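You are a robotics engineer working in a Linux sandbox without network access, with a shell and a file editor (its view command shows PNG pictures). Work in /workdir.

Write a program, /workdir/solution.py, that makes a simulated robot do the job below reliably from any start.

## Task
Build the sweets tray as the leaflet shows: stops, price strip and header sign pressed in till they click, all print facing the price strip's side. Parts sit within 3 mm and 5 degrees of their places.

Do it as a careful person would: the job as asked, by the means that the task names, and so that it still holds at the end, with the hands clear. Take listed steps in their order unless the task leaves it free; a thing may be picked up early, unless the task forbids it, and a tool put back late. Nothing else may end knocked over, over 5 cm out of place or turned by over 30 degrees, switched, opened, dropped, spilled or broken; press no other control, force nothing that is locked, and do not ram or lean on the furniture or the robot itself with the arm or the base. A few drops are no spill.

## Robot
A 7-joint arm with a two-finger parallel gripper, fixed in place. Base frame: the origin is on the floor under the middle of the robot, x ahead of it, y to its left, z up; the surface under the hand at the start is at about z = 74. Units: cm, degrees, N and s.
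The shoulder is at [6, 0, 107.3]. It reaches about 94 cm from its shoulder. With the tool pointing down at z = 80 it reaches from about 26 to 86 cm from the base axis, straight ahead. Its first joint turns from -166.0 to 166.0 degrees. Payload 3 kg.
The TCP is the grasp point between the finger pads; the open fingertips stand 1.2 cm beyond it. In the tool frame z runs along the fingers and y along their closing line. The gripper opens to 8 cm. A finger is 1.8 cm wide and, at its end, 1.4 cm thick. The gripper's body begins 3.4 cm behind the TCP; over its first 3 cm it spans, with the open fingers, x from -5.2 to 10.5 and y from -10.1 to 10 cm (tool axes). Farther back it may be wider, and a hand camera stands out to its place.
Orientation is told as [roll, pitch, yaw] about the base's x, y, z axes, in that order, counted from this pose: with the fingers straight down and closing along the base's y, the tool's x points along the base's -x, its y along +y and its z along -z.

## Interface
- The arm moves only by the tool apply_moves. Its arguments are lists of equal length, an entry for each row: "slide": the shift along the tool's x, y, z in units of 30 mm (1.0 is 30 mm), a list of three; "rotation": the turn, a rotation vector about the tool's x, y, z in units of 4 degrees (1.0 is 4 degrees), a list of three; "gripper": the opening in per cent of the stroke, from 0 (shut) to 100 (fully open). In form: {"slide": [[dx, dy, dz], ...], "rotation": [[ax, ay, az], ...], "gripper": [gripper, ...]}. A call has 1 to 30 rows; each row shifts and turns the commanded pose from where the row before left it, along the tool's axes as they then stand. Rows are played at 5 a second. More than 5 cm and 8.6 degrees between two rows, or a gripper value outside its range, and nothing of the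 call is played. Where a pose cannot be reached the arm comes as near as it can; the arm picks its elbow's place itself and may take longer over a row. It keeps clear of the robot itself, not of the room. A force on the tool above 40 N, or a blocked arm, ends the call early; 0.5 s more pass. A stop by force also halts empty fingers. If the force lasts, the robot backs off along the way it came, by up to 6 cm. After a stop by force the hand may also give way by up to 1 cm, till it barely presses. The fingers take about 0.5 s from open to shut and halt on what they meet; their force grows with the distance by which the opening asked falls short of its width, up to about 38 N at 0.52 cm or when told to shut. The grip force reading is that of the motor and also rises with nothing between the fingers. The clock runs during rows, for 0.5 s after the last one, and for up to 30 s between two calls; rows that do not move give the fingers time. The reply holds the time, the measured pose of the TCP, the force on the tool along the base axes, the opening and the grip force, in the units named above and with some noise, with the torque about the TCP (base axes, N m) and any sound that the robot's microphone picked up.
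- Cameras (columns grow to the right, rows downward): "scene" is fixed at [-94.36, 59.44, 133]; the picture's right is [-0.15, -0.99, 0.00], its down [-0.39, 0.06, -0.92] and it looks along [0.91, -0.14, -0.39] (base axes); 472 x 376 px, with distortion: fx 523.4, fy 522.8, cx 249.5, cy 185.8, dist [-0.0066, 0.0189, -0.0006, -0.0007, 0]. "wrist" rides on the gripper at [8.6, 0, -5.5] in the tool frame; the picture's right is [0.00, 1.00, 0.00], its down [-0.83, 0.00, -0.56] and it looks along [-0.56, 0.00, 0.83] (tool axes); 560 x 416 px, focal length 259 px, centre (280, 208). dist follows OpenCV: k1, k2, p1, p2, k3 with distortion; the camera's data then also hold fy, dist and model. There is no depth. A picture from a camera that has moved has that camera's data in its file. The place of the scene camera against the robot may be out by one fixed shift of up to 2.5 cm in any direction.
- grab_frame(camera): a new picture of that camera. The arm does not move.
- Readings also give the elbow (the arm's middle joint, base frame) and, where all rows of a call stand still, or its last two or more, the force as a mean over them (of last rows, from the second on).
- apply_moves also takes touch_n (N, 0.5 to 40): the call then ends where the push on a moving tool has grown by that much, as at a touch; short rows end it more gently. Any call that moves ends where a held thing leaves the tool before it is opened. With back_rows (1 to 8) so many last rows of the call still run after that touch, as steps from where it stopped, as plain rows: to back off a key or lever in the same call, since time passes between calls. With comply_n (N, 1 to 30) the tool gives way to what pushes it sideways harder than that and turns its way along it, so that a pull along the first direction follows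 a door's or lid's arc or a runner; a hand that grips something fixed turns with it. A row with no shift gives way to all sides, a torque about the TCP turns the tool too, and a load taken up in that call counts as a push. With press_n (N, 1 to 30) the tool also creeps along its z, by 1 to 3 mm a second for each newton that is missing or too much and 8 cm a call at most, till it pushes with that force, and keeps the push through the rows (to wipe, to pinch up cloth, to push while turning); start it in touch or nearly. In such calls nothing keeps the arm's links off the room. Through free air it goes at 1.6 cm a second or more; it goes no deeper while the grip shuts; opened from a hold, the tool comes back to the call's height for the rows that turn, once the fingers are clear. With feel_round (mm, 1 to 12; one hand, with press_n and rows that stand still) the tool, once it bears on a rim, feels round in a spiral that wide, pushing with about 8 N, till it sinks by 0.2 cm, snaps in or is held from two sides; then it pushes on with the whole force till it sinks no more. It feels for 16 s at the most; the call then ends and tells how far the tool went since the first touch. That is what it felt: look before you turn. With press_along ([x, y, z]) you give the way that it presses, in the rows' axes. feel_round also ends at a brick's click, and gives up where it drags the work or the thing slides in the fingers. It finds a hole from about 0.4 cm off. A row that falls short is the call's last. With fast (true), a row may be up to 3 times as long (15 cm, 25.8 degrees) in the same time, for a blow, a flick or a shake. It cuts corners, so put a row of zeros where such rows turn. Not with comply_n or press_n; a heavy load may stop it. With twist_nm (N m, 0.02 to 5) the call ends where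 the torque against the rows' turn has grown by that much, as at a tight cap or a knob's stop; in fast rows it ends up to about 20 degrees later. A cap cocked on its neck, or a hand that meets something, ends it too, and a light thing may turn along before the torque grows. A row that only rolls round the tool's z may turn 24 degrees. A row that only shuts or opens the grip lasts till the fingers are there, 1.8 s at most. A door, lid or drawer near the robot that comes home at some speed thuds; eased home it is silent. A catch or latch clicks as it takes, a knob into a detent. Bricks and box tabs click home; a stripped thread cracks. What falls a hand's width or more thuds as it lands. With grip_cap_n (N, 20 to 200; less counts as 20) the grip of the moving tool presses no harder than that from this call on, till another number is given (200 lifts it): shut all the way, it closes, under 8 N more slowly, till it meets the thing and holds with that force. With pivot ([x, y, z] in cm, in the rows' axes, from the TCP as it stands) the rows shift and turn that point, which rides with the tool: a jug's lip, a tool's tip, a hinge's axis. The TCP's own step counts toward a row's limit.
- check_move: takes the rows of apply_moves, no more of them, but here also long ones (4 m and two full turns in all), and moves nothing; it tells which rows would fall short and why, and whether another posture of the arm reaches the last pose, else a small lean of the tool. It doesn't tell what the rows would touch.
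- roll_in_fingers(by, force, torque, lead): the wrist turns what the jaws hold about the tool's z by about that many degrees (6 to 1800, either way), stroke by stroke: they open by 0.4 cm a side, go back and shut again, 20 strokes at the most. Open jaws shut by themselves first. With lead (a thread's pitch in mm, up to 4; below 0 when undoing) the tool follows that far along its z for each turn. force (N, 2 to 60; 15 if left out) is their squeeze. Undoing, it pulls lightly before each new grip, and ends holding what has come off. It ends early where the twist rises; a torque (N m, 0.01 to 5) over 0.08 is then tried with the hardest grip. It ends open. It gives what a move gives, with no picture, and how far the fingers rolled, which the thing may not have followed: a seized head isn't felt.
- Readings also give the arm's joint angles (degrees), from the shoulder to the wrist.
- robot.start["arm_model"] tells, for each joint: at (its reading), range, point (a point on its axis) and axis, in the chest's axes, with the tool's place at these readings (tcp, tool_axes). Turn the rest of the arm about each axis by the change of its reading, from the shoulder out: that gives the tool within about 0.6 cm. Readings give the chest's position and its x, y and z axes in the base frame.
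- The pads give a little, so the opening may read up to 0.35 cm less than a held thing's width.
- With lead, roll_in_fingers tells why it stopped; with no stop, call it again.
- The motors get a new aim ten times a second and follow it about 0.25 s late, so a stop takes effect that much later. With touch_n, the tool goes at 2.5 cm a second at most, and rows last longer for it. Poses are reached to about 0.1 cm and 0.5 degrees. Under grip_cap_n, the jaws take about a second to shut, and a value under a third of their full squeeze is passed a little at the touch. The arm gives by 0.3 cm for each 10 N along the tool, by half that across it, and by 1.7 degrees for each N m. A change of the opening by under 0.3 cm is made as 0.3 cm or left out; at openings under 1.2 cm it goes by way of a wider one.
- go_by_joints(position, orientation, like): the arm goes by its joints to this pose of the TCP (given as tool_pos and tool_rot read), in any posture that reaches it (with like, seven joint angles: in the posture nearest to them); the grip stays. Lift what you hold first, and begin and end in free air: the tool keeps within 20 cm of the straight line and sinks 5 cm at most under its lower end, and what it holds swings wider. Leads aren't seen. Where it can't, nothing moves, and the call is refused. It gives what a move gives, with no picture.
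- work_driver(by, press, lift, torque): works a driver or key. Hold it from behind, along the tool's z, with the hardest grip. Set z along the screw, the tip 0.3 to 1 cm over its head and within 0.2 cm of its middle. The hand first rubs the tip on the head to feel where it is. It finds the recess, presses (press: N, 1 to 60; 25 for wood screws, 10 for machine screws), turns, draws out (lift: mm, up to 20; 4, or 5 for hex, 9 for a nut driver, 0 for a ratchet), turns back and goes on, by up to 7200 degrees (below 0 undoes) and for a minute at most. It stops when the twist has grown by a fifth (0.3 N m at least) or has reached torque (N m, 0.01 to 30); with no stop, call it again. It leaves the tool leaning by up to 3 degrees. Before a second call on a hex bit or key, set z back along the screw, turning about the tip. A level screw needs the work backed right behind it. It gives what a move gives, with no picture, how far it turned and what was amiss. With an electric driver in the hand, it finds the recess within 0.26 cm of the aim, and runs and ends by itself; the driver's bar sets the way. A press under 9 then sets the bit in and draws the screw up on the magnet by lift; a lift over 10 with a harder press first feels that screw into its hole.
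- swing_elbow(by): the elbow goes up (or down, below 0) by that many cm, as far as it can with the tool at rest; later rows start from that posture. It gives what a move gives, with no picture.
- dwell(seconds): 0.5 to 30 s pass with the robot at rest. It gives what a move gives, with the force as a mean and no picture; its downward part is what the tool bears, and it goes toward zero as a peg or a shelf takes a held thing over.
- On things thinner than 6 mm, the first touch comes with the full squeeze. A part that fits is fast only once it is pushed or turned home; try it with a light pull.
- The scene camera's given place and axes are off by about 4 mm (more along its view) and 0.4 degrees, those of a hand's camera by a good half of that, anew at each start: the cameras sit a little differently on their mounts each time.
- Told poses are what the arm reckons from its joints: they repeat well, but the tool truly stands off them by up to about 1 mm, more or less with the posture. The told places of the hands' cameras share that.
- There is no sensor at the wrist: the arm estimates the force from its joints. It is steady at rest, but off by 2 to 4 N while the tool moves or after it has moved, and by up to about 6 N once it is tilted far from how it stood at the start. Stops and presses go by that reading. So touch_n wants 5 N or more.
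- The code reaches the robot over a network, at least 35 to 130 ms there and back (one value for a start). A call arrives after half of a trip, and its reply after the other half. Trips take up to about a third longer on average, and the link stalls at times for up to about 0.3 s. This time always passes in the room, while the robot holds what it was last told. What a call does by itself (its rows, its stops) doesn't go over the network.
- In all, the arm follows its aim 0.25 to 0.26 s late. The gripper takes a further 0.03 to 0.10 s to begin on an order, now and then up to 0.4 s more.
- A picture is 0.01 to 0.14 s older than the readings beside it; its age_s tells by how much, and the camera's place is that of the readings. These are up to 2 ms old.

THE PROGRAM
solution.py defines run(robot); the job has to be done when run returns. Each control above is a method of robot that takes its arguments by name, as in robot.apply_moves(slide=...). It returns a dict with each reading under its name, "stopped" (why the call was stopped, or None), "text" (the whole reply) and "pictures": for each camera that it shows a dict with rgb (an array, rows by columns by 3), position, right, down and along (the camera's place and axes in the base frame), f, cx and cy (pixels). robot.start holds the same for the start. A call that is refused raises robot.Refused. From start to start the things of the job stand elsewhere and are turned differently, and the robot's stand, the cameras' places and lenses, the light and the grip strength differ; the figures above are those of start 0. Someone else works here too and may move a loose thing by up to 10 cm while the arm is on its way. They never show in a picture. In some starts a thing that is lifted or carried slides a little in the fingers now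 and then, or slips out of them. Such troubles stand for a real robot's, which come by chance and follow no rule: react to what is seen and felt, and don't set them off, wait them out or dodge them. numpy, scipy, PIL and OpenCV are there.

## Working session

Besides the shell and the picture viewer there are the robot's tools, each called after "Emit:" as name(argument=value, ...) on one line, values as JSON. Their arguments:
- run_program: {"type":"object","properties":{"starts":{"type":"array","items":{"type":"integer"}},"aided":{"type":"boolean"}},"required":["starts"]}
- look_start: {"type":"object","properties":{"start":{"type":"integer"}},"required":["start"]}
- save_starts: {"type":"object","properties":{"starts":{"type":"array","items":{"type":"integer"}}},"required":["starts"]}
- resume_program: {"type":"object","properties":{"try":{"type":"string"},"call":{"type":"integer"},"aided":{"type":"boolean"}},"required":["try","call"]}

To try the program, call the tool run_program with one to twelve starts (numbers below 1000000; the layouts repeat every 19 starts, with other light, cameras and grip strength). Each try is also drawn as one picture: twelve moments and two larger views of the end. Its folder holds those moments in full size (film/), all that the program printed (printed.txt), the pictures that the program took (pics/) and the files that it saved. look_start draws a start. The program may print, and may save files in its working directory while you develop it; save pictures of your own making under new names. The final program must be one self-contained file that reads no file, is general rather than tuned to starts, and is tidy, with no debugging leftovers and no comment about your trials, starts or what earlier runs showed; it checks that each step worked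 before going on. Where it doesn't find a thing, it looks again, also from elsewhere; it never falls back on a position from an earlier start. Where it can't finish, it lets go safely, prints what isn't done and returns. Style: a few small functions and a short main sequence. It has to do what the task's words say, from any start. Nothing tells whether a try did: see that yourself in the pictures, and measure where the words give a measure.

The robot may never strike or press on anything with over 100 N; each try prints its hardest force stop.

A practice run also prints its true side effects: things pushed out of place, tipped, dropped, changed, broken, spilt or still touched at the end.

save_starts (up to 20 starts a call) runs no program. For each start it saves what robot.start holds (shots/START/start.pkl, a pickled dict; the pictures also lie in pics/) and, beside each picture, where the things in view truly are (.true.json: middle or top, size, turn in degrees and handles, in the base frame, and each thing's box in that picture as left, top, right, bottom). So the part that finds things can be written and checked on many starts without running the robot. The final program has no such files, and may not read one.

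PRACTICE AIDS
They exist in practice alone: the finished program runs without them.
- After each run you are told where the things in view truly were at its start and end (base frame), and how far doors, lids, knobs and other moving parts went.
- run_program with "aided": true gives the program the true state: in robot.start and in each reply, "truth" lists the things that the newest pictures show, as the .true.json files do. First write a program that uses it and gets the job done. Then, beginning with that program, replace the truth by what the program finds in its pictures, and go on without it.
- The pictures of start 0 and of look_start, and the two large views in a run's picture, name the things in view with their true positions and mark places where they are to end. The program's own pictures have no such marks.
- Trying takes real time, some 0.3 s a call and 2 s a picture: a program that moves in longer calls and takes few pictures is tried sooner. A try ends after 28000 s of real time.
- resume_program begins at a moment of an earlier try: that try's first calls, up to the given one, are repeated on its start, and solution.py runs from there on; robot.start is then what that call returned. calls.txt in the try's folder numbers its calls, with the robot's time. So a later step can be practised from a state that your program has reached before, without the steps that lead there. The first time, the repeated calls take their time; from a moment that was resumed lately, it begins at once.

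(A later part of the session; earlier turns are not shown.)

```bash
cd /workdir && cat src/f_skills.py
```

```text
# ---------------------------------------------------------------- handling the parts

# The strip is let go on its pins, as the fingers find no room lower down.
LET_GO = {"strip": 0.9}


def widest_opening(bench, thing, tool, least):
    """As wide an opening for the approach as there is room for."""
    obstacles = cloud_of(bench.things(thing))
    return max([least] + [opening for opening in np.minimum(least + np.array([0.4, 0.8, 1.4]), 8.0)
                          if gaps_at(tool, opening, obstacles)[0] > 0.3 and heights_of(tool[None], opening)[0] > 0.08])


def take(bench, move):
    """Pinches a part, checks that it is held, and lifts it."""
    arm, thing = bench.arm, move.thing
    grip, width, _ = (column[move.grip] for column in bench.planner.grips[thing.kind])

    def goal():
        return skewed(thing.pose @ grip, move.skew)

    arm.opening = widest_opening(bench, thing, goal(), least_opening(width, move.skew))
    bench.travel(goal() @ BACK)
    missing = len(bench.lost)
    bench.look(thing)
    if len(bench.lost) > missing:
        raise Trouble(f"the {bench.lost[-1].name} is not where it was")
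    if arm.lower(goal() @ BACK, goal()):
        raise Trouble(f"the hand met something on its way to the {thing.name}")
    bench.look(thing)
    off = apart(arm.pose, goal())[0]
    if off > 0.6 or off > 0.17 and arm.feel([goal()]):
        raise Trouble(f"the fingers are not round the {thing.name}")
    arm.grip(0)
    log('  gripped', arm.width, width, arm.reading['grip_force'], arm.reading['contact_force'], offset(goal(), arm.pose, arm.pose))  #dev
    square = width - 0.45 < arm.width < width + 0.25
    if arm.width < 0.1 or not (square or any(move.skew)):
        bench.lose(thing)
        raise Trouble(f"the fingers missed the {thing.name}")
    miss, hold = inv(arm.pose) @ goal(), inv(arm.pose) @ thing.pose
    if square:
        hold = shift(miss[:3, 3] * [1, 0, 1]) @ turn(Y, rotvec(miss)[1]) @ inv(grip)
    bench.forget(thing)
    bench.held, bench.hold, bench.first_hold = thing, hold, hold
    if arm.lift(1.5, 0.6):
        raise Trouble(f"the {thing.name} did not come up")
    if any(move.skew):
        put_down(bench)
        bench.inspect(thing)


def let_go(bench):
    """Opens the fingers a little and draws them back."""
    arm = bench.arm
    bench.held = None
    arm.ease()
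    arm.grip(least_opening(arm.width + 0.1))
    arm.go(arm.pose @ BACK)


def set_down(bench, pose):
    """Stands or lays the held part on the table."""
    thing = bench.held
    bench.travel(shift(0, 0, 2.5) @ pose @ inv(bench.hold))
    planned = bench.hold
    bench.look()
    if bench.sure and apart(planned, bench.hold)[1] < 5:
        goal = shift(0, 0, -0.1) @ pose @ inv(bench.hold)
    else:
        goal = shift(0, 0, -1.0) @ pose @ inv(planned)
    bench.arm.lower(goal, pace=0.3)
    log('  set down', bool(bench.arm.reading['stopped']), bench.arm.reading['contact_force'], (bench.arm.pose @ bench.hold - pose)[2, 3].round(2))  #dev
    let_go(bench)
    bench.found(thing, pose)
    bench.look(thing)


def drag(bench, thing):
    """Draws a part that cannot be pinched where it lies along the table with the fingertips, if that can be done."""
    arm, plan = bench.arm, thing.drags < 4 and bench.planner.drag_for(thing, bench.things(thing), bench.table)
    if not plan:
        return False
    (tool, offset), before = plan, thing.middle
    log('DRAG', thing.name, told(thing), place_from(tool), offset)  #dev
    thing.drags += 1
    arm.opening = 0
    bench.travel(tool @ BACK)
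    bench.look(thing)
    tool = shift(thing.middle - before) @ tool
    touched = arm.lower(tool @ BACK, shift(0, 0, 0.5) @ tool, shift(0, 0, -0.45) @ tool, pace=0.3)
    if touched and apart(arm.pose, tool)[0] < 0.6:
        log('  on it', (arm.pose - tool)[:3, 3], arm.reading['contact_force'], arm.reading['text'].split('\n')[12:])  #dev
        pressed = shift(0, 0, -0.11) @ arm.pose
        for start, end in itertools.pairwise(shift(offset * part) @ pressed for part in (0, 0.5, 1)):
            arm.play([start] + line(start, end, 0.1))
            log('  dragged', (arm.pose - tool)[:3, 3], arm.reading['contact_force'], arm.reading['text'].split('\n')[12:])  #dev
        thing.put(shift(offset) @ thing.pose)
    arm.go(arm.pose @ BACK)
    bench.inspect(thing)
    return True


def put_down(bench):
    """Puts the held part on a free spot, turning it as little as may be."""
    thing, arm = bench.held, bench.arm
    now = thing.pose = arm.pose @ bench.hold
    poses = np.array(bench.stages(thing, thing.shape.rests)).reshape(-1, 4, 4)
    costs = bench.planner.costs(poses @ inv(bench.hold), least_opening(arm.width), bench.obstacles())
    costs += 6 * (1 - poses[:, 2, :3] @ now[2, :3]) + [apart(pose, now)[1] / 180 for pose in poses]
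    if costs.min(initial=NEVER) >= NEVER:
        raise Trouble(f"no spot for the {thing.name}")
    set_down(bench, poses[costs.argmin()])


def press(arm):
    """Pushes straight down, harder each time, till there is a click."""
    clicks = arm.clicks
    for force in (22, 29, 36):
        if arm.clicks == clicks:
            z = arm.pose[2, 3]  #dev
            arm.lift(-1.0 - 0.03 * force, 0.1, touch_n=force)
            log('  press', force, round(arm.pose[2, 3] - z, 2), arm.reading['contact_force'], arm.reading['text'].split('\n')[12:])  #dev
            arm.ease()
    return arm.clicks > clicks


def insert(bench, seat):
    """Lowers the held part into its seat on the tray. Gives how far above it the hand has stopped."""
    arm, thing = bench.arm, bench.held

    def above(height):
        return shift(0, 0, height) @ bench.base.pose @ seat @ inv(bench.hold)

    def look():
        bench.look(bench.base)
        cramped = bench.planner.costs(above(depth)[None], arm.width, cloud_of(bench.things()))[0] >= NEVER
        if not bench.sure or cramped and np.greater(apart(planned, bench.hold), (0.25, 3)).any():
            raise Trouble(f"the {thing.name} has slid too far in the fingers")

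    depth, planned = LET_GO.get(thing.kind, 0), bench.hold
    bench.travel(above(3.8))
    look()
    arm.lower(above(2.3))
    for _ in range(2):
        look()
        start = arm.aim(above(2.3), apply(bench.hold, np.zeros(3)))
        log('  aimed', offset(above(2.3), arm.pose, bench.base.pose @ seat))  #dev
        way_down = 2.3 - depth + 0.15 + apart(inv(planned), inv(bench.hold))[0]
        arm.feel([start, shift(0, 0, -way_down) @ start], pace=0.25, touch=FIRM)
        log('  inserted', 'left', round((arm.pose - above(depth))[2, 3], 2), bool(arm.reading['stopped']), offset(above(depth), arm.pose, bench.base.pose @ seat), arm.reading['contact_force'], arm.reading['text'].split('\n')[12:])  #dev
        if arm.width > 0.1 and (arm.pose - above(depth))[2, 3] > 0.5:
            arm.feel_round()
            log('  then left', round((arm.pose - above(depth))[2, 3], 2))  #dev
        left = (arm.pose - above(depth))[2, 3]
        if arm.width < 0.1:
            raise Trouble(f"the {thing.name} slipped out")
        if left < 0.72:
            return left
        arm.go(above(2.3), 0.6)
    raise Trouble(f"the {thing.name} does not go into its seat")


def seat_part(bench, place, seat):
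    """Sets the held part in, presses it if it is to click, and makes sure that it sits."""
    arm, thing, clicks = bench.arm, bench.held, bench.arm.clicks
    left = insert(bench, seat)
    if thing.kind in CLICKING and thing.kind not in LET_GO:
        thing.clicked = arm.clicks > clicks or press(arm)
    let_go(bench)
    bench.seat(thing, place, seat)
    sits = bench.check(thing, [bench.look()]) and left < 0.35
    if not sits and not thing.clicked:
        bench.inspect(thing)


def press_home(bench, thing):
    """Presses a seated part in with the shut fingertips, at its middle and then near its ends."""
    arm = bench.arm
    arm.opening = 0
    for x in (0, -0.78, 0.78, 0):
        def tools():
            top = thing.pose @ shift(x * thing.shape.high[0], 0, thing.shape.high[2] + TIP[:, 2].max())
            return np.array([top @ turn(Z, spin) @ DOWN for spin in (90, -90)])
        side = bench.planner.costs(shift(0, 0, 0.4) @ tools(), 0, bench.obstacles()).argmin()
        bench.travel(shift(0, 0, 4) @ tools()[side])
        bench.look(bench.base)
        clicks = arm.clicks
        arm.lower(tools()[side], pace=0.3)
        log('  top', round((arm.pose - tools()[side])[2, 3], 2))  #dev
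        if (arm.pose - tools()[side])[2, 3] > 0.5:
            arm.lift(6)
            bench.inspect(thing)
            raise Trouble(f"the {thing.name} stands too high")
        thing.clicked = arm.clicks > clicks or press(arm)
        arm.lift(6)
        if thing.clicked:
            return
    print(f"The {thing.name} is down and was pressed hard, but no click was heard.")
    thing.clicked = True


def recover(bench):
    """Frees the hand after a step that failed."""
    arm = bench.arm
    if bench.held and arm.width > 0.1:
        try:
            return put_down(bench)
        except FAULTS:
            log('TROUBLE in recover', traceback.format_exc()[-300:])  #dev
            if bench.held and arm.width > 0.1:
                arm.lower(shift(0, 0, TABLE - arm.pose[2, 3]) @ arm.pose)
    if bench.held:
        bench.held.pose = arm.pose @ bench.hold
        bench.lose(bench.held)
    if bench.held or arm.pose[2, 3] < TABLE + 12:
        let_go(bench)


# ---------------------------------------------------------------- the order of the work

def goals_for(bench, place):
    return [shift(0, 0, LET_GO.get(place[0], 0)) @ bench.base.pose @ seat for seat in seats_of(place)]


def best_move(bench, pairs, skews):
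    """The cheapest move of a part towards its place: straight there, or else by setting it down for a new grip."""
    for level, limit in enumerate((7, 30, NEVER)):
        moves = []
        for thing, place in pairs:
            rests = thing.shape.rests
            rests = ([], [r for r in rests if max(r[2, 2], r[2, :3] @ thing.pose[2, :3]) > 0.95], rests)[level]
            goals, stages = goals_for(bench, place), bench.stages(thing, rests)
            moves.append((bench.planner.first_move(thing, goals, stages, bench.things(thing), skews), place))
        move, place = min(moves, key=lambda pair: pair[0].cost)
        if move.cost < limit:
            return move, place
    return None


def clearing_move(bench, thing, place, skews):
    """A move that takes a neighbour out of the way of a part or of its place, if that helps."""
    def free(*gone):
        others = bench.things(thing, *gone)
        return (any(bench.planner.grip_costs(thing, thing.pose, others, skew).min() < NEVER for skew in skews)
                and any(bench.planner.grip_costs(thing, goal, others).min() < NEVER for goal in goals))

    def distance(other):
        return min(thing.shape.distance(apply(inv(pose), cloud_of([other]))).min() for pose in [thing.pose] + goals)

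    goals = goals_for(bench, place)
    neighbours = sorted((t for t in bench.loose if t is not thing and t.kind in PINCHES), key=distance)[:4]
    if not free() and free(*neighbours):
        groups = (group for count in (1, 2, 3, 4) for group in itertools.combinations(neighbours, count))
        for other in itertools.chain.from_iterable(group for group in groups if free(*group)):
            rests = [r for r in other.shape.rests if r[2, :3] @ settled(other.shape, other.pose)[2, :3] > 0.95]
            move = bench.planner.first_move(other, bench.stages(other, rests), [], bench.things(other))
            if move.cost < NEVER:
                return move, None
    return None


def carry_out(bench, move, place):
    """Takes a part and brings it to its seat, or to a spot on the table. A grip that fails costs more from then on."""
    thing, seats = move.thing, zip(seats_of(place), goals_for(bench, place)) if place else []
    seat = next((seat for seat, goal in seats if np.allclose(goal, move.goal)), None)
    grips = bench.planner.grips[thing.kind]
    log('MOVE', thing.name, told(thing), 'cost', round(move.cost, 1), 'grip', grips.poses[move.grip][:3, 3], grips.widths[move.grip], 'lean', round(np.degrees(np.arccos(np.clip(-(thing.pose @ grips.poses[move.grip])[2, 2], -1, 1)))), 'skew', move.skew, place if seat is not None else ('stage' if place else 'clear', move.goal[2, :3]))  #dev
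    upright, weakness = thing.pose[2, 2] > 0.9, grips.weakness[move.grip]
    grips.weakness[move.grip] = 2 * weakness + 0.5
    take(bench, move)
    if bench.held and seat is not None:
        seat_part(bench, place, seat)
    elif bench.held:
        set_down(bench, move.goal)
        if thing.kind == "tag" and not upright:
            bench.inspect(thing)
    grips.weakness[move.grip] = weakness


def advance(bench, places):
    """Makes one move towards filling the open places."""
    first = {place[0]: place for place in places[::-1]}
    pairs = [(thing, first[thing.name]) for thing in bench.loose if thing.name in first]
    if not pairs or bench.base in bench.lost:
        raise Trouble(f"the {places[0][0] if not pairs else 'base'} is not to be found")
    for skews in ([SQUARE], SKEWS):
        clearing = (clearing_move(bench, *pair, skews) for pair in pairs)
        choice = best_move(bench, pairs, skews) or next(filter(None, clearing), None)
        if choice:
            return carry_out(bench, *choice)
        if any(drag(bench, thing) for thing, _ in pairs):
            return None
    bench.lose(pairs[0][0])
    raise Trouble(f"no way to bring the {pairs[0][0].name} to its seat")


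def unclicked(bench):
    return [part for part in bench.base.riders if part.kind in CLICKING and not part.clicked]


def do_step(bench, places):
    """Works till all the places of a step are filled, and the parts that click have clicked."""
    failures = 0
    for _ in range(40):
        try:
            at_hand = [thing.name for thing in bench.loose]
            bench.search(["base"] + [place[0] for place in bench.open(places) if place[0] not in at_hand])
            if unclicked(bench):
                press_home(bench, unclicked(bench)[0])
            elif bench.open(places):
                advance(bench, bench.open(places))
            else:
                return
        except FAULTS as fault:
            log('TROUBLE', '' if isinstance(fault, Trouble) else traceback.format_exc(), bench.arm.reading['text'].split('\n')[12:])  #dev
            print(f"Trying again: {fault}.")
            failures += 1
            if failures > 8:
                raise
            recover(bench)
    raise Trouble("the parts keep coming loose")


def review(bench):
    """Looks the tray over from all sides, inspects the parts in doubt, and tells whether all are in."""
    views = bench.circle(bench.base.middle, 96)
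    bench.track(views)
    for part in list(bench.base.riders):
        if not bench.check(part, views) and not part.clicked:
            bench.inspect(part)
    return not bench.open(PLACES) and bench.base not in bench.lost


def run(robot):
    bench = Bench(robot)
    try:
        bench.survey()
        for _ in range(3):
            for places in STEPS:
                do_step(bench, places)
            if review(bench):
                print("The tray is built.")
                return
        raise Trouble("the tray does not pass the last look")
    except FAULTS as fault:
        log(traceback.format_exc())  #dev
        print(f"Stopped: {fault}. Not set in: {[place[0] for place in bench.open(PLACES)]}.",
              f"Not clicked: {[part.name for part in unclicked(bench)]}.")
        with contextlib.suppress(*FAULTS):
            recover(bench)
```

```bash
cd /workdir && cat src/b_view.py src/b_wfind.py
```

```text
# ---------------------------------------------------------------- pictures

FINGER = Shape([np.r_[box((-1.0, 1.0), (0.0, 1.5), (-0.6, 1.3)), box((-1.2, 1.2), (0.0, 2.8), (-2.0, -3.6))]])


class Thing:
    """A part on the table, in the hand or on the tray. The base carries riders, each in its seat."""

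    def __init__(self, name, pose=None):
        self.name, self.kind, self.pose = name, "tag" if name.endswith("tag") else name, pose
        self.shape, self.riders, self.seated, self.clicked = SHAPES[self.kind], {}, None, False
        self.drags = 0

    @property
    def group(self):
        return [self, *self.riders]

    def put(self, pose):
        self.pose = pose
        for rider, seat in self.riders.items():
            rider.pose = pose @ seat

    @property
    def middle(self):
        return apply(self.pose, self.shape.middle)


class View:
    """A picture of the hand camera. mount corrects the camera's told place; wood is the tint of the table."""

    mount, wood = np.eye(4), None

    def __init__(self, picture, tool, opening):
        self.image = cv2.GaussianBlur(picture["rgb"].astype(np.float32), (0, 0), 0.6)
        self.focal, self.centre = picture["f"], np.array([picture["cx"], picture["cy"]]) - 0.5
        self.told = shift(picture["position"])
        self.told[:3, :3] = Rotation.from_matrix(np.c_[picture["right"], picture["down"], picture["along"]]).as_matrix()
        self.hand = [(FINGER, tool @ turn(Z, angle) @ shift(0, opening / 2, 0)) for angle in (0, 180)]

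    @property
    def pose(self):
        return self.told @ self.mount

    def paints(self):
        return sort_paints(self.image, self.wood)

    def project(self, points):
        local = apply(inv(self.pose), points)
        return local[..., :2] / np.maximum(local[..., 2:], 1e-3) * self.focal + self.centre

    def frames(self, pixels, border=4):
        return ((pixels > border) & (pixels < np.array(self.image.shape[1::-1]) - 1 - border)).all(-1)

    def cast(self, rays, things, limit=np.inf):
        """After how many lengths of each ray from the lens it meets a finger or one of the things."""
        return np.min([shape.entry((self.pose[:3, 3] - pose[:3, 3]) @ pose[:3, :3], rays @ pose[:3, :3], limit)
                       for shape, pose in self.hand + [(t.shape, t.pose) for t in things]], 0)

    def sees(self, points, things):
        """Which points lie in the picture and are not hidden."""
        seen = self.frames(self.project(points))
        if seen.any():
            seen[seen] = self.cast(points[seen] - self.pose[:3, 3], things, 1) > 1
        return seen

    def depth(self, things):
        """The depth of the things and the fingers at every other pixel."""
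        pixels = np.dstack(np.indices(self.image.shape[:2])[::-1, ::2, ::2])
        rays = np.dstack([(pixels - self.centre) / self.focal, np.ones(pixels.shape[:2])]) @ self.pose[:3, :3].T
        return self.cast(rays.reshape(-1, 3), things).reshape(rays.shape[:2])

    def covered(self, things, hand=False):
        """A mask of what these things, and perhaps the hand, cover in the picture."""
        mask = np.zeros(self.image.shape[:2], np.uint8)
        for shape, pose in [(t.shape, t.pose) for t in things] + self.hand * hand:
            for solid in shape.solids:
                points = apply(pose, solid)
                depth = apply(inv(self.pose), points)[:, 2:] - 1
                front = depth[:, 0] > 0
                if front.any():
                    a, b, da, db = points[front, None], points[~front], depth[front, None], depth[~front]
                    points = np.r_[points[front], (a + (b - a) * da / (da - db)).reshape(-1, 3)]
                    cv2.fillConvexPoly(mask, cv2.convexHull(self.project(points).round().astype(np.int32)), 1)
        return cv2.dilate(mask, np.ones((3, 3))) > 0

    def edges(self, thing, scene):
        """Indices of the thing's edge samples that show as lines."""
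        point, _, m, n = thing.shape.edges.swapaxes(0, 1)
        ray = apply(inv(thing.pose), self.pose[:3, 3]) - point
        front = np.array([(ray * m).sum(1), (ray * n).sum(1)]) > 0
        cosine = (m * n).sum(1)
        index = np.flatnonzero((front[0] != front[1]) | (front[0] & ((cosine < 0.3) | (cosine > 0.999))))
        return index[self.sees(apply(thing.pose, (point + 0.02 * (m + n))[index]), {thing, *scene})]

    def faces(self, thing, scene):
        """The points of the thing's skin that show, and their indices."""
        skin, normals = thing.shape.skin, thing.shape.normals
        facing = (unit(apply(inv(thing.pose), self.pose[:3, 3]) - skin) * normals).sum(1) > 0.2
        points = apply(thing.pose, (skin + 0.02 * normals)[facing])
        seen = self.sees(points, {thing, *scene})
        return points[seen], np.flatnonzero(facing)[seen]

    def measure(self, thing, index, reach):
        """Looks across edge samples for the nearest line, within reach cm.

        Gives the points, how each moves across its edge in the picture, how far off the line is, and its contrast.
        """
        points = apply(thing.pose, thing.shape.edges[index, 0])
        along = thing.shape.edges[index, 1] @ thing.pose[:3, :3].T
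        pixels = self.project(points)
        tangent = unit(self.project(points + 0.01 * along) - pixels)
        across = tangent[:, ::-1] * [-1, 1]
        slope = 100 * np.stack([((self.project(points + 0.01 * axis) - pixels) * across).sum(1)
                                for axis in (X, Y, Z)], 1)
        window = np.clip(reach * np.linalg.norm(slope, axis=1, keepdims=True), 1.5, 14)
        steps = np.arange(-np.ceil(window.max()) - 1, np.ceil(window.max()) + 1.1, 0.5)
        profile = sum(sample(self.image, (pixels + k * tangent)[:, None] + steps[:, None] * across[:, None],
                             cv2.INTER_CUBIC) for k in (-1, 0, 1)) / 3
        grain = np.sqrt(profile[:, 1:-1].mean(2).clip(0) / 100 + 0.2)
        contrast = np.linalg.norm(profile[:, 2:] - profile[:, :-2], axis=2) / grain
        before, here, after, steps = contrast[:, :-2], contrast[:, 1:-1], contrast[:, 2:], steps[2:-2]
        peaks = here * (here >= after) * (here > before) * (np.abs(steps) <= window)
        best = np.arange(len(points)), (peaks.clip(None, 30) * np.exp(-1.4 * (steps / window) ** 2)).argmax(1)
        fine = (before - after)[best] / np.minimum((before - 2 * here + after)[best], -1e-6) / 4
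        return points, slope, steps[best[1]] + fine.clip(-0.5, 0.5), peaks[best]


def sample(image, pixels, mode=cv2.INTER_LINEAR):
    return cv2.remap(image, pixels.astype(np.float32), None, mode, borderMode=cv2.BORDER_REPLICATE)


# How far a thing may give in a fit: along x, y, z (cm) and about them (degrees).
ON_TABLE = (1, 1, 0.01, 0.05, 0.05, 30)
NUDGED = (0.25, 0.25, 0.05, 0.1, 0.1, 3)
UNTURNED = (0.1, 0.1, 0.05, 0.05, 0.05, 0.01)
IN_HAND = (0.06, 0.04, 0.06, 0.3, 0.7, 0.3)
SLIPPED = (0.3, 0.04, 0.3, 0.3, 2.5, 0.3)
FREE = (0.5, 0.5, 0.5, 10, 10, 10)
ON_MOUNT = (0.5, 0.5, 0.5, 1, 1, 1)
# How far from an edge its line is looked for, round by round (cm).
REACHES = np.array([0.7, 0.5, 0.35, 0.25, 0.2, 0.15])


def align(things, views, scene, give, reaches=REACHES, frame=None, calibrate=False):
    """Moves the things (and, to calibrate, the camera on its mount) till their edges lie on the pictures' lines.

    They give along and about the axes of the frame, or else about their middles.
    """
    frames = [shift(thing.middle) if frame is None else frame for thing in things]
    gives = np.array([give] * len(things) + [ON_MOUNT if calibrate else [1e-6] * 6])
    prior = np.diag(np.c_[gives[:, :3], np.radians(gives[:, 3:])].ravel() ** -2)
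    moved = np.zeros(gives.size)
    for count, reach in enumerate(reaches):
        if count % 3 == 0:
            shown = [(k, part, view, view.edges(part, scene + thing.group))
                     for k, thing in enumerate(things) for part in thing.group for view in views]
        normal, pull = prior.copy(), -prior @ moved
        for k, part, view, index in shown:
            if len(index) > 3:
                points, slope, offset, contrast = view.measure(part, index, reach)
                rows = np.hstack([sign * motion @ axes[:3, :3] for sign, axes in ((1, frames[k]), (-1, view.pose))
                                  for motion in (slope, np.cross(points - axes[:3, 3], slope))])
                scale = np.maximum(0.6, 0.5 * reach * np.linalg.norm(slope, axis=1))
                weights = (contrast / 15).clip(0, 1) ** 2 / (1 + (offset / scale) ** 2) / 4
                columns = np.r_[6 * k:6 * k + 6, -6:0]
                normal[np.ix_(columns, columns)] += (rows.T * weights) @ rows
                pull[columns] += (rows.T * weights) @ offset
        step = np.linalg.solve(normal, pull)
        moved += step
        changes = [shift(change[:3]) @ turn(np.degrees(change[3:])) for change in step.reshape(-1, 6)]
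        for thing, axes, change in zip(things, frames, changes):
            thing.put(axes @ change @ inv(axes) @ thing.pose)
        View.mount = View.mount @ changes[-1]

# ---------------------------------------------------------------- finding things

# Hues as (log red/green, log blue/green) against the table top, and the brightness bands of the greys.
HUES = [("wood", 0, 0), ("plain", -0.12, 0.22), ("blue", -0.35, 0.58), ("teal", -0.65, 0.27),
        ("green", -0.45, -0.14), ("green", -0.8, -0.28), ("yellow", 0.05, -0.5), ("yellow", 0.08, -1.2),
        ("orange", 0.32, -0.06), ("orange", 0.5, -0.45), ("orange", 0.68, -0.9), ("red", 0.7, 0.25),
        ("red", 1.2, 0.3), ("purple", 0.12, 0.8)]
GREYS = {"white": (-0.55, 9), "grey": (-1.1, 0.2), "black": (-9, -0.35)}
PAINTS = {"base": "white", "leaflet": "white", "header": "purple", "strip": "red", "narrow rail": "black",
          "wide rail": "grey", "pusher": "orange", "carton": "orange", "stop": "teal", "yellow tag": "yellow",
          "green tag": "green", "blue tag": "blue", "divider": "white"}
COUNTS = {"pusher": 3, "stop": 3, "divider": 4}
# Where a thing shows its paint, if not all over.
PATCHES = {"leaflet": Shape([block(42, 2, 0, 0.5, 0, 1.3)], step=0.8), "carton": Shape([block(20, 0.4, 7, 9.5)])}
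CELL, CORNER, GRID = 0.5, np.array([-30.0, -90.0]), (300, 400)


def tints(image):
    logs = np.log(image.clip(0) + 8)
    return np.stack([logs[..., 0] - logs[..., 1], logs[..., 2] - logs[..., 1], logs.mean(-1)], -1)


def table_tint(views):
    """The tint of the wooden top, against which all colours are judged."""
    pixels, tint = np.concatenate([tints(view.image[::4, ::4]).reshape(-1, 3) for view in views]), [0.17, -0.3]
    for _ in range(4):
        tint = np.median(pixels[np.linalg.norm(pixels[:, :2] - tint[:2], axis=1) < 0.1], 0)
    return tint


def sort_paints(image, wood):
    """A mask of the picture for each paint."""
    red, blue, light = np.moveaxis(tints(image) - wood, -1, 0)
    nearest = np.argmin([(red - a) ** 2 + (blue - b) ** 2 for _, a, b in HUES], 0)
    masks = {name: np.isin(nearest, [k for k, hue in enumerate(HUES) if hue[0] == name]) for name, _, _ in HUES}
    # In dim light a white face takes on much of the table's hue.
    pale = masks["wood"] & (0.88 * blue - 0.48 * red > 0.118 + 0.11 * light.clip(-0.45))
    masks["plain"], masks["wood"] = masks["plain"] | pale, masks["wood"] & ~pale
    masks.update({name: masks["plain"] & (light > low) & (light < high) for name, (low, high) in GREYS.items()})
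    masks["black"] |= masks["wood"] & (light < -0.9)
    masks["any"] = masks["black"] | ~masks["wood"]
    return masks


def cells_of(points):
    index = ((points[..., :2] - CORNER) / CELL).round().astype(int).clip(0, np.array(GRID) - 1)
    return index[..., 0], index[..., 1]


def explained(view, paint, known):
    """A mask of the picture where the hand or a known thing may account for that paint."""
    return view.covered([t for t in known if paint in (PAINTS[t.name], "any", *GREYS)], hand=True)


def votes(views, paint, known, heights):
    """For each cell over the table, the share of the pictures in which it lies before that paint."""
    tally = np.zeros((len(heights), *GRID, 2), np.float32)
    for view in views:
        taken = explained(view, paint, known)
        hit = view.paints[paint] & ~taken
        counts = np.dstack([hit, hit | ~(taken | view.covered(known))]).astype(np.float32)
        lens = np.c_[[view.focal, 0, 0], [0, view.focal, 0], np.r_[view.centre, 1]] @ inv(view.pose)[:3]
        for layer, height in zip(tally, heights):
            plane = np.array([[0, CELL, CORNER[0]], [CELL, 0, CORNER[1]], [0, 0, TABLE + height], [0, 0, 1]])
            layer += cv2.warpPerspective(counts, lens @ plane, GRID[::-1],
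                                         flags=cv2.INTER_LINEAR | cv2.WARP_INVERSE_MAP)
    return tally[..., 0] / (tally[..., 1] + 0.4)


def table_top(views):
    """A mask of the cells that lie on the table."""
    wood = cv2.morphologyEx((votes(views, "wood", [], [0])[0] > 0.55).astype(np.uint8), cv2.MORPH_OPEN, np.ones((7, 7)))
    outlines = cv2.findContours(wood, cv2.RETR_EXTERNAL, cv2.CHAIN_APPROX_SIMPLE)[0]
    corners = np.concatenate([outline for outline in outlines if cv2.contourArea(outline) > 600])
    return cv2.fillConvexPoly(np.zeros(GRID, np.uint8), cv2.convexHull(corners), 1) > 0


def stencil(shape, rest):
    """Points of a resting shape that should show its paint, points round it that should not, and their weights.

    The points round it lie below the table: they are looked up in a last layer, the least vote of each column.
    """
    random = np.random.default_rng(0)
    point, _, m, n = shape.edges.swapaxes(0, 1)
    inner = np.r_[point - 0.2 * unit(m + n), (shape.skin - 0.15 * shape.normals)[~shape.printed][::4]]
    inner = random.choice(apply(rest, inner[shape.distance(inner) < 0]), 160)
    wide = (apply(rest, shape.corners)[:, None] * [1, 1, 0] + disc(1.0, 0, 0, -CELL, 8)).reshape(-1, 3)
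    ring = wide[ConvexHull(wide[:, :2]).vertices]
    outer = np.concatenate([spread(a, b, 0.3) for a, b in zip(ring, np.roll(ring, 1, 0))])
    return np.r_[inner, random.choice(outer, 100)], np.repeat([1 / 160, -0.7 / 100], [160, 100])


def rate(volume, points, weights, cells, yaws):
    """How well the stencil matches at each yaw in each of the cells."""
    layer = np.floor(points[:, 2] / CELL).astype(int) % len(volume)
    scores = []
    for yaw in yaws:
        x, y = (apply(turn(Z, yaw), points)[:, :2] / CELL).round().astype(int).T
        index = (cells @ [GRID[1], 1])[:, None] + (layer * GRID[0] + x) * GRID[1] + y
        scores.append(volume.take(index, mode="clip") @ weights)
    return np.array(scores)


def peaks(volume, shape, rest):
    """The likeliest places of a resting shape in the votes, as (score, pose), each up to four ways round."""
    points, weights = stencil(shape, rest)
    stride = 1 if shape.radius < 15 else 2
    cells = np.argwhere(cv2.dilate(volume[:-1].max(0), np.ones((3, 3)))[::stride, ::stride] > 0.4) * stride
    rough, found = rate(volume, points[::2], weights[::2], cells, range(0, 360, 9)).max(0), []
    for _ in range(4):
        if len(cells) and rough.max() > 0.2:
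            best = cells[rough.argmax()]
            rough[np.linalg.norm(cells - best, axis=1) < 8] = 0
            near, yaws = best + box(range(-5, 6), range(-5, 6), [0])[:, :2].astype(int), np.arange(0, 360, 2)
            scores = rate(volume, points, weights, near, yaws)
            left = scores.max(1)
            while left.max() > 0.75 * scores.max() > 0:
                k = left.argmax()
                spot = CORNER + CELL * near[scores[k].argmax()]
                found.append((left[k], shift(spot, TABLE) @ turn(Z, yaws[k]) @ rest))
                left[np.abs((yaws - yaws[k] + 180) % 360 - 180) < 70] = -1
    return found


def resting_guesses(thing, views, known, area):
    """Likely poses of a thing that stands on the table or, if it is a stop, lies there."""
    patch = PATCHES.get(thing.name, thing.shape)
    rests = [np.eye(4)] + [rest for rest in patch.rests if thing.kind == "stop" and rest[2, 1] > 0.9]
    heights = np.arange(CELL / 2, patch.high[2] + 1, CELL)
    volume = votes(views, "any" if thing.riders else PAINTS[thing.name], known, heights)
    volume = np.concatenate([volume * area, volume.min(0, keepdims=True)])
    found = sorted((peak for rest in rests for peak in peaks(volume, patch, rest)), key=lambda peak: -peak[0])
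    return [pose for score, pose in found[:24] if score > 0.75 * found[0][0]]


def overlap_meter(thing, views, known):
    """A function that tells, for many turns and middles of the thing, how much of its paint each accounts for."""
    shape, paint, maps = thing.shape, PAINTS[thing.name], []
    index = np.random.default_rng(0).choice(np.flatnonzero(~shape.printed), 100)
    skin, normals = (shape.skin[index] - shape.middle).astype(np.float32), shape.normals[index].astype(np.float32)
    for view in views:
        alike = [t for t in known if PAINTS[t.name] == paint or {PAINTS[t.name], paint} <= set(GREYS)]
        gain = np.where(view.paints[paint], ~view.covered(alike, hand=True), -1).astype(np.float32)
        maps.append((np.pad(cv2.blur(gain, (3, 3))[::2, ::2], 1), np.pad(view.depth(known), 1)))

    def overlap(turns, middles):
        axes, middles = turns.as_matrix().astype(np.float32), middles.astype(np.float32)
        points = skin @ axes.swapaxes(1, 2) + middles[:, None]
        total = -len(views) * (points[..., 2] < TABLE - 0.2).sum(1).astype(float)
        for view, (gain, depth) in zip(views, maps):
            eye = view.pose.astype(np.float32)
            local = (points - eye[:3, 3]) @ eye[:3, :3]
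            pixels = (local[..., :2] / local[..., 2:].clip(1) * view.focal + view.centre.astype(np.float32)) / 2 + 1.5
            at = tuple(pixels[..., 1 - k].astype(int).clip(0, size - 1) for k, size in enumerate(gain.shape))
            facing = (np.einsum("nd,ndk->nk", unit(eye[:3, 3] - middles), axes) @ normals.T).clip(0)
            total += (facing * gain[at] * (local[..., 2] < depth[at] + 0.3)).sum(1)
        return total
    return overlap


def tumbled_guesses(thing, views, known, area):
    """Likely poses of a part that may lie anyhow: random ones, bred till they cover its paint in the pictures."""
    random, overlap = np.random.default_rng(len(known)), overlap_meter(thing, views, known)
    volume = votes(views, PAINTS[thing.name], known, np.arange(0.5, 11)) * area
    layer, *cell = np.unravel_index(random.choice(volume.size, 24000, p=unit_sum(volume.ravel() ** 4.0)), volume.shape)
    middles = np.c_[CORNER + CELL * np.transpose(cell), TABLE + 0.5 + layer]
    turns = Rotation.from_quat(random.normal(size=(len(middles), 4)))
    best = np.argsort(-overlap(turns, middles))[:160]
    turns, middles = turns[best], middles[best]
    for scale in np.geomspace(1.5, 0.12, 14):
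        parent = np.repeat(np.arange(len(middles)), 30)
        noise = random.normal(size=(len(parent), 6)) * (random.random((len(parent), 6)) < 0.5) * scale
        noise[::30] = 0
        arms = np.hypot(*(np.roll(thing.shape.high - thing.shape.low, k) / 2 for k in (1, 2)))
        middles = middles[parent] + turns[parent].apply(noise[:, :3])
        turns = turns[parent] * Rotation.from_rotvec(noise[:, 3:] / arms)
        scores = overlap(turns, middles).reshape(-1, 30)
        best = (30 * np.arange(len(scores)) + scores.argmax(1))[np.argsort(-scores.max(1))[:int(0.88 * len(scores))]]
        turns, middles = turns[best], middles[best]
    poses = []
    for rotation, middle in zip(turns, middles):
        pose = shift(middle) @ turn(rotation.as_rotvec(degrees=True)) @ shift(-thing.shape.middle)
        if all(np.greater(apart(pose, other), (0.8, 12)).any() for other in poses):
            poses.append(pose)
    return poses[:14]


def unit_sum(weights):
    return (weights + 1e-12) / (weights + 1e-12).sum()


def flips(shape, pose):
    """The pose turned half round each of the shape's axes."""
    return [pose @ about(shape.middle, turn(axis, 180)) for axis in (X, Y, Z)]


def evidence(thing, views, scene):
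    """The shares of the thing's faces and edges that the pictures bear out, and of the edges that match to a pixel.

    For the second share the edges are judged for each of the thing's axes apart, and the worst counts.
    """
    painted, exact, lines, scene = [[0]], [[0]], np.zeros((2, 3)), scene + thing.group
    for view, part in itertools.product(views, thing.group):
        index = view.edges(part, scene)
        points, faces = view.faces(part, scene)
        if len(index) > 3 and len(faces) > 3:
            column, row = view.project(points).round().astype(int).T
            own, shaded = (view.paints[paint][row, column] for paint in (PAINTS[part.name], "black"))
            painted.append(np.where(shaded & ~own, 0.5, own != part.shape.printed[faces]))
            _, slope, offset, contrast = view.measure(part, index, 0.25)
            slack = np.maximum(0.8, 0.08 * np.linalg.norm(slope, axis=1))
            match, close = ((contrast / 10).clip(0, 1) * np.exp(-0.5 * (offset / width) ** 2) for width in (slack, 0.9))
            lines += np.array([match, np.ones(len(match))]) @ (unit(slope) @ thing.pose[:3, :3]) ** 2
            exact.append(close)
    by_axis = (lines[0] + lines[0].sum() / (lines[1].sum() + 1)) / (lines[1] + 1)
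    return np.concatenate(painted).mean(), by_axis.min(), np.concatenate(exact).mean()


def stands_out(thing, views, scene):
    """The share of the pixels round the thing that are not of its paint."""
    rim = []
    for view in views:
        inner = cv2.dilate(view.covered(thing.group).astype(np.uint8), np.ones((3, 3)))
        ring = (cv2.dilate(inner, np.ones((7, 7))) > inner) & ~explained(view, PAINTS[thing.name], scene)
        rim.append(~view.paints[PAINTS[thing.name]][ring])
    return np.concatenate(rim + [[False, True]]).mean()


def showing(thing, view, scene):
    """How well a picture shows the thing: the share of it in plain sight, less with distance."""
    share = np.mean([len(view.edges(part, scene)) / len(part.shape.edges) for part in thing.group[:3]])
    return share * 30 / max(20, np.linalg.norm(view.pose[:3, 3] - thing.middle))


Fit = collections.namedtuple("Fit", "score paint edges exact pose")


def fit(thing, pose, views, scene, give, reaches=REACHES, frame=None):
    """Tries the thing in a pose: aligns it to the pictures that show it best, and judges the outcome."""
    before = pose if thing.pose is None else thing.pose
    thing.put(pose)
    if len(views) > 5:
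        views = sorted(views, key=lambda view: -showing(thing, view, scene))[:5]
    align([thing], views, scene, give, reaches, frame)
    paint, edges, exact = evidence(thing, views, scene)
    outcome = Fit(paint + edges + stands_out(thing, views, scene), paint, edges, exact, thing.pose)
    thing.put(before)
    return outcome


def best_of(fits):
    return max(fits, key=lambda outcome: outcome.score, default=None)


def borne_out(outcome):
    return outcome.paint + outcome.edges > 1.0 and outcome.edges > 0.45


def gap_to(things, shape, pose):
    """How far a shape in this pose stays from the things (below zero: it reaches into one)."""
    return min([t.shape.distance(apply(inv(t.pose) @ pose, shape.cloud)).min() for t in things], default=99)


def gap_to_table(shape, pose):
    return apply(pose, shape.corners)[:, 2].min() - TABLE


def settled(shape, pose):
    """The nearest pose in which the shape rests on the bare table."""
    rest = max(shape.rests, key=lambda rest: rest[2, :3] @ pose[2, :3])
    level = turn(Rotation.align_vectors([Z], [pose[:3, :3] @ rest[2, :3]])[0].as_rotvec(degrees=True))
    pose = about(apply(pose, shape.middle), level) @ pose
    return shift(0, 0, -gap_to_table(shape, pose)) @ pose


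def detect(thing, views, known, area, hints=None):
    """Looks in an area for the thing, apart from the known ones. Gives its best fit, or None.

    With hints, a list of poses that are worth a try, it may lie anyhow.
    """
    reaches = REACHES * (2.6 if thing.name in PATCHES or thing.riders else 1.3)
    fits = [fit(thing, pose, views, known, ON_TABLE, reaches) for pose in resting_guesses(thing, views, known, area)]
    if hints is not None:
        fits += [fit(thing, pose, views, known, NUDGED) for pose in hints]
        free = [fit(thing, pose, views, known, FREE) for pose in hints + tumbled_guesses(thing, views, known, area)]
        free = [fit(thing, f.pose, views, known, FREE) for f in sorted(free, key=lambda f: -f.score)[:5]]
        free += [fit(thing, pose, views, known, FREE) for pose in flips(thing.shape, best_of(free).pose)]
        for outcome in free:
            flat = settled(thing.shape, outcome.pose)
            if np.less(apart(flat, outcome.pose), (1.0, 15)).all():
                fits.append(fit(thing, flat, views, known, ON_TABLE))
            if gap_to(known, thing.shape, outcome.pose) < 0.6 and gap_to_table(thing.shape, outcome.pose) > -0.4:
                fits.append(outcome._replace(score=outcome.score - 0.1))
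        fits = [outcome for outcome in fits if gap_to(known, thing.shape, outcome.pose) > -0.4]
    best = best_of(f for f in fits if thing.name in PATCHES or f.paint > 0.55 and f.edges > 0.22)
    log('  detect', thing.name, len(fits), best and np.array(best[:3]))  #dev
    return best
```

```bash
cd /workdir && ls runs/023_start1914 && grep -n "header" runs/023_start1914/printed.txt | cut -c1-260 | tail -60; cat ov.sh two.py dbg.py
```

```text
calls.txt
film
film.png
pics
printed.txt
shots.pkl
solution.py
track.txt
277:Trying again: the header slipped out.
278:[  999 p127] LOST header
285:[ 1022 p131]   detect header 7 [2.7  0.93 0.89]
286:[ 1022 p131]   found header [ 56.9  49.1  79.6 -51.   -0.1  -0.9   0.4] None 
287:[ 1022 p131] LOST header
292:[ 1044 p135]   detect header 9 [2.77 0.93 0.86]
293:[ 1044 p135]   found header [ 56.9  49.1  79.6 -51.1  -0.1  -0.9   0.4] None 
294:[ 1044 p135] LOST header
296:Trying again: no way to bring the header to its seat.
302:[ 1073 p139]   detect header 7 [2.77 0.93 0.84]
303:[ 1073 p139]   found header [ 56.9  49.1  79.6 -51.1  -0.1  -0.9   0.4] None 
304:[ 1073 p139] LOST header
309:[ 1099 p143]   detect header 9 [2.79 0.93 0.87]
310:[ 1099 p143]   found header [ 56.9  49.1  79.6 -51.1  -0.1  -0.9   0.4] None 
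311:[ 1099 p143] LOST header
313:Trying again: no way to bring the header to its seat.
318:[ 1130 p147]   detect header 9 [2.78 0.93 0.85]
319:[ 1130 p147]   found header [ 56.9  49.1  79.6 -51.1  -0.1  -0.9   0.4] None 
320:[ 1130 p147] LOST header
325:[ 1155 p151]   detect header 9 [2.79 0.93 0.87]
326:[ 1155 p151]   found header [ 56.9  49.1  79.6 -51.   -0.1  -0.9   0.4] None 
327:[ 1155 p151] LOST header
329:Trying again: no way to bring the header to its seat.
334:[ 1186 p155]   detect header 9 [2.77 0.93 0.84]
335:[ 1186 p155]   found header [ 56.9  49.1  79.6 -51.1  -0.1  -0.9   0.4] None 
336:[ 1186 p155] LOST header
341:[ 1210 p159]   detect header 9 [2.8  0.93 0.88]
342:[ 1210 p159]   found header [ 56.9  49.1  79.6 -51.1  -0.1  -0.9   0.4] None 
343:[ 1210 p159] LOST header
345:Trying again: no way to bring the header to its seat.
350:[ 1242 p163]   detect header 8 [2.8  0.94 0.87]
351:[ 1242 p163]   found header [ 56.9  49.1  79.6 -51.1  -0.1  -0.9   0.4] None 
352:[ 1242 p163] LOST header
357:[ 1264 p167]   detect header 9 [2.8  0.93 0.89]
358:[ 1264 p167]   found header [ 56.9  49.1  79.5 -51.1  -0.1  -0.9   0.4] None 
359:[ 1264 p167] LOST header
361:Trying again: no way to bring the header to its seat.
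367:[ 1293 p171]   detect header 7 [2.79 0.93 0.86]
368:[ 1293 p171]   found header [ 56.9  49.1  79.6 -51.1  -0.1  -0.9   0.4] None 
369:[ 1293 p171] LOST header
374:[ 1319 p175]   detect header 10 [2.81 0.93 0.89]
375:[ 1319 p175]   found header [ 56.9  49.1  79.6 -51.1  -0.1  -0.9   0.4] None 
376:[ 1319 p175] LOST header
378:Trying again: no way to bring the header to its seat.
383:[ 1351 p179]   detect header 9 [2.79 0.93 0.86]
384:[ 1351 p179]   found header [ 56.9  49.1  79.6 -51.1  -0.1  -0.9   0.4] None 
385:[ 1351 p179] LOST header
390:[ 1376 p183]   detect header 10 [2.81 0.93 0.89]
391:[ 1376 p183]   found header [ 56.9  49.1  79.6 -51.1  -0.1  -0.9   0.4] None 
392:[ 1376 p183] LOST header
394:Trying again: no way to bring the header to its seat.
399:[ 1408 p187]   detect header 8 [2.76 0.93 0.84]
400:[ 1408 p187]   found header [ 56.9  49.1  79.6 -51.1  -0.1  -0.9   0.4] None 
401:[ 1408 p187] LOST header
406:[ 1433 p191]   detect header 8 [2.79 0.93 0.88]
407:[ 1433 p191]   found header [ 56.9  49.1  79.6 -51.   -0.1  -0.9   0.4] None 
408:[ 1433 p191] LOST header
410:Trying again: no way to bring the header to its seat.
420:<run_path>.Trouble: no way to bring the header to its seat
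422:Stopped: no way to bring the header to its seat. Not set in: ['header']. Not clicked: [].
for d in runs/$1_*; do echo "== ${d#*start} $(grep -c twist $d/printed.txt)tw"; grep -hE "Trying|SLID|Stopped|built|no click|feel round|DRAG|Traceback|UNTWIST|in recover" $d/printed.txt | cut -c1-${2:-130}; done
from dbg import *
ims=[]
for a in sys.argv[1:]:
    run,ns=a.split(':');S=shots(run)
    for n in ns.split(','):
        raw=n.endswith('r');n=int(n.rstrip('r'))
        v,tray,loose,held=load(S[n]);im=draw(v,[] if raw else tray+loose+([held] if held else []))
        cv2.putText(im,run+' '+str(n),(5,30),0,1,(0,255,255),2);ims.append(im)
mont(ims,'v/a.png',2 if len(ims)<5 else 3,(.8 if len(ims)<5 else .55) if len(ims)>1 else 1.2)
from dv import *
def shots(run):
    out={}
    with open(f'runs/{run}/shots.pkl','rb') as f:
        while True:
            try: d=pickle.load(f)
            except EOFError: break
            out[d['n']]=d
    return out
def load(d):
    pic=dict(d['pic']);pic['rgb']=cv2.imdecode(pic['rgb'],1)
    View.mount=d['mount'];View.wood=d['wood']
    v=View(pic,d['tool'],d['width'])
    tray=[Thing(*x) for x in d['tray']];loose=[Thing(*x) for x in d['loose']]
    held=d['held'] and Thing(d['held'][0],d['tool']@d['held'][1])
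    return v,tray,loose,held
if __name__=='__main__':
    S=shots(sys.argv[1]);ims=[]
    for n in sys.argv[2:]:
        raw=n.endswith('r');n=int(n.rstrip('r'))
        v,tray,loose,held=load(S[n]);im=draw(v,[] if raw else tray+loose+([held] if held else []))
        cv2.putText(im,str(n),(5,30),0,1,(0,255,255),2);ims.append(im)
    mont(ims,'v/a.png',2 if len(ims)<5 else 3,(.9 if len(ims)<5 else .6) if len(ims)>1 else 1.3)
```

```bash
cd /workdir && export OMP_NUM_THREADS=1 OPENBLAS_NUM_THREADS=1 && sed -n 262,296p runs/023_start1914/printed.txt | cut -c1-240; python two.py 023_start1914:126,127,133,134
```

```text
[  938 p118] MOVE yellow tag [62.6 28.5 75.8 17.9  0.  -0.   1. ] cost 5.5 grip [0.  0.  3.2] 4.6 lean 0 skew (0, 0) ('yellow tag', -7.0, -9.6, 0.8)
[  938 p118] travel [27. 63. 84.  0. -0. 81.] top 13.0 end 0.0
[  953 p120]   gripped 4.52 4.6 39.5 [1.2, -1.2, 2.3] [-0.02 -0.01  0.01  0.2   0.3  -0.23]
[  955 p120] travel [52. 48. 84. -0.  0. -7.] top 14.4 end 2.5
[  964 p121]   in hand [ 0.03 -0.01 -0.01 -0.02 -0.32  0.04] [0.92 0.86 0.69 0.6 ]  w 4.52 err [0. 0. 0.] tilt 0/0
[  968 p122]   in hand [ 0.05 -0.02 -0.01 -0.   -0.34  0.02] [0.93 0.87 0.69 0.61]  w 4.52 err [0. 0. 0.] tilt 0/1
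[  970 p122]   aimed [ 0.07  0.01  0.04  0.1  -0.22 -0.18]
[  973 p122]   inserted left 0.05 False [ 0.04 -0.01  0.05  0.1  -0.22 -0.08] [-1.9, -2.0, 9.8] []
[  978 p123]   check yellow tag [ 0.03 -0.01  0.04 -0.   -0.    0.45] [2.75 0.88 0.86] [2.37 0.48 0.9 ]
[  978 p123] MOVE header [ 72.9  23.8  79.2 -21.7  -0.    0.    1. ] cost 3.6 grip [0.  0.  9.4] 0.42 lean 0 skew (0, 0) ('header', 0, 9.1, 0.15)
[  978 p123] travel [ 20.  71.  90.   0.   0. -41.] top 15.9 end 0.0
[  988 p125]   gripped 0.37 0.42 39.0 [0.2, -1.5, 3.1] [ 0.02  0.04 -0.08 -0.28 -0.01  0.06]
[  990 p125] travel [ 44.  67.  89.   0.   0. -89.] top 20.6 end 4.2
[  996 p126]   in hand [-0.   -0.06  0.02 -0.11 -0.04  0.02] [1.2  0.85 0.94 0.85]  w 0.37 
[  999 p127] TROUBLE  []
Trying again: the header slipped out.
[  999 p127] LOST header
[ 1002 p127] travel [ 44.  65. 102.  -0.   0. -80.] top 28.0 end 0.0
[ 1005 p128] travel [ 44.  65. 102.  -0.   0.   0.] top 28.0 end 0.0
[ 1009 p129] travel [ 44.  65. 102.  -0.   0.  80.] top 28.0 end 0.0
[ 1015 p129]   twist 26.3 [21.4, 21.7, 26.3, 99.4, -11.1, 61.3, -72.9]
[ 1015 p130] travel [ 44.  65. 102.  -0.   0. 170.] top 28.0 end 0.0
[ 1022 p130]   twist 40.6 [21.1, 21.7, 26.5, 99.4, -10.6, 61.4, -163.4]
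[ 1022 p131]   detect header 7 [2.7  0.93 0.89]
[ 1022 p131]   found header [ 56.9  49.1  79.6 -51.   -0.1  -0.9   0.4] None 
[ 1022 p131] LOST header
[ 1022 p131] travel [ 44.  69.  93.  -0.   0. 170.] top 28.0 end 0.0
[ 1032 p132] travel [44. 69. 93. -0.  0. 80.] top 18.6 end 0.0
[ 1035 p133] travel [44. 69. 93. -0.  0.  0.] top 18.6 end 0.0
[ 1040 p134] travel [ 44.  69.  93.  -0.   0. -80.] top 18.6 end 0.0
[ 1044 p135]   detect header 9 [2.77 0.93 0.86]
[ 1044 p135]   found header [ 56.9  49.1  79.6 -51.1  -0.1  -0.9   0.4] None 
[ 1044 p135] LOST header
[ 1044 p135] TROUBLE  []
Trying again: no way to bring the header to its seat.
```

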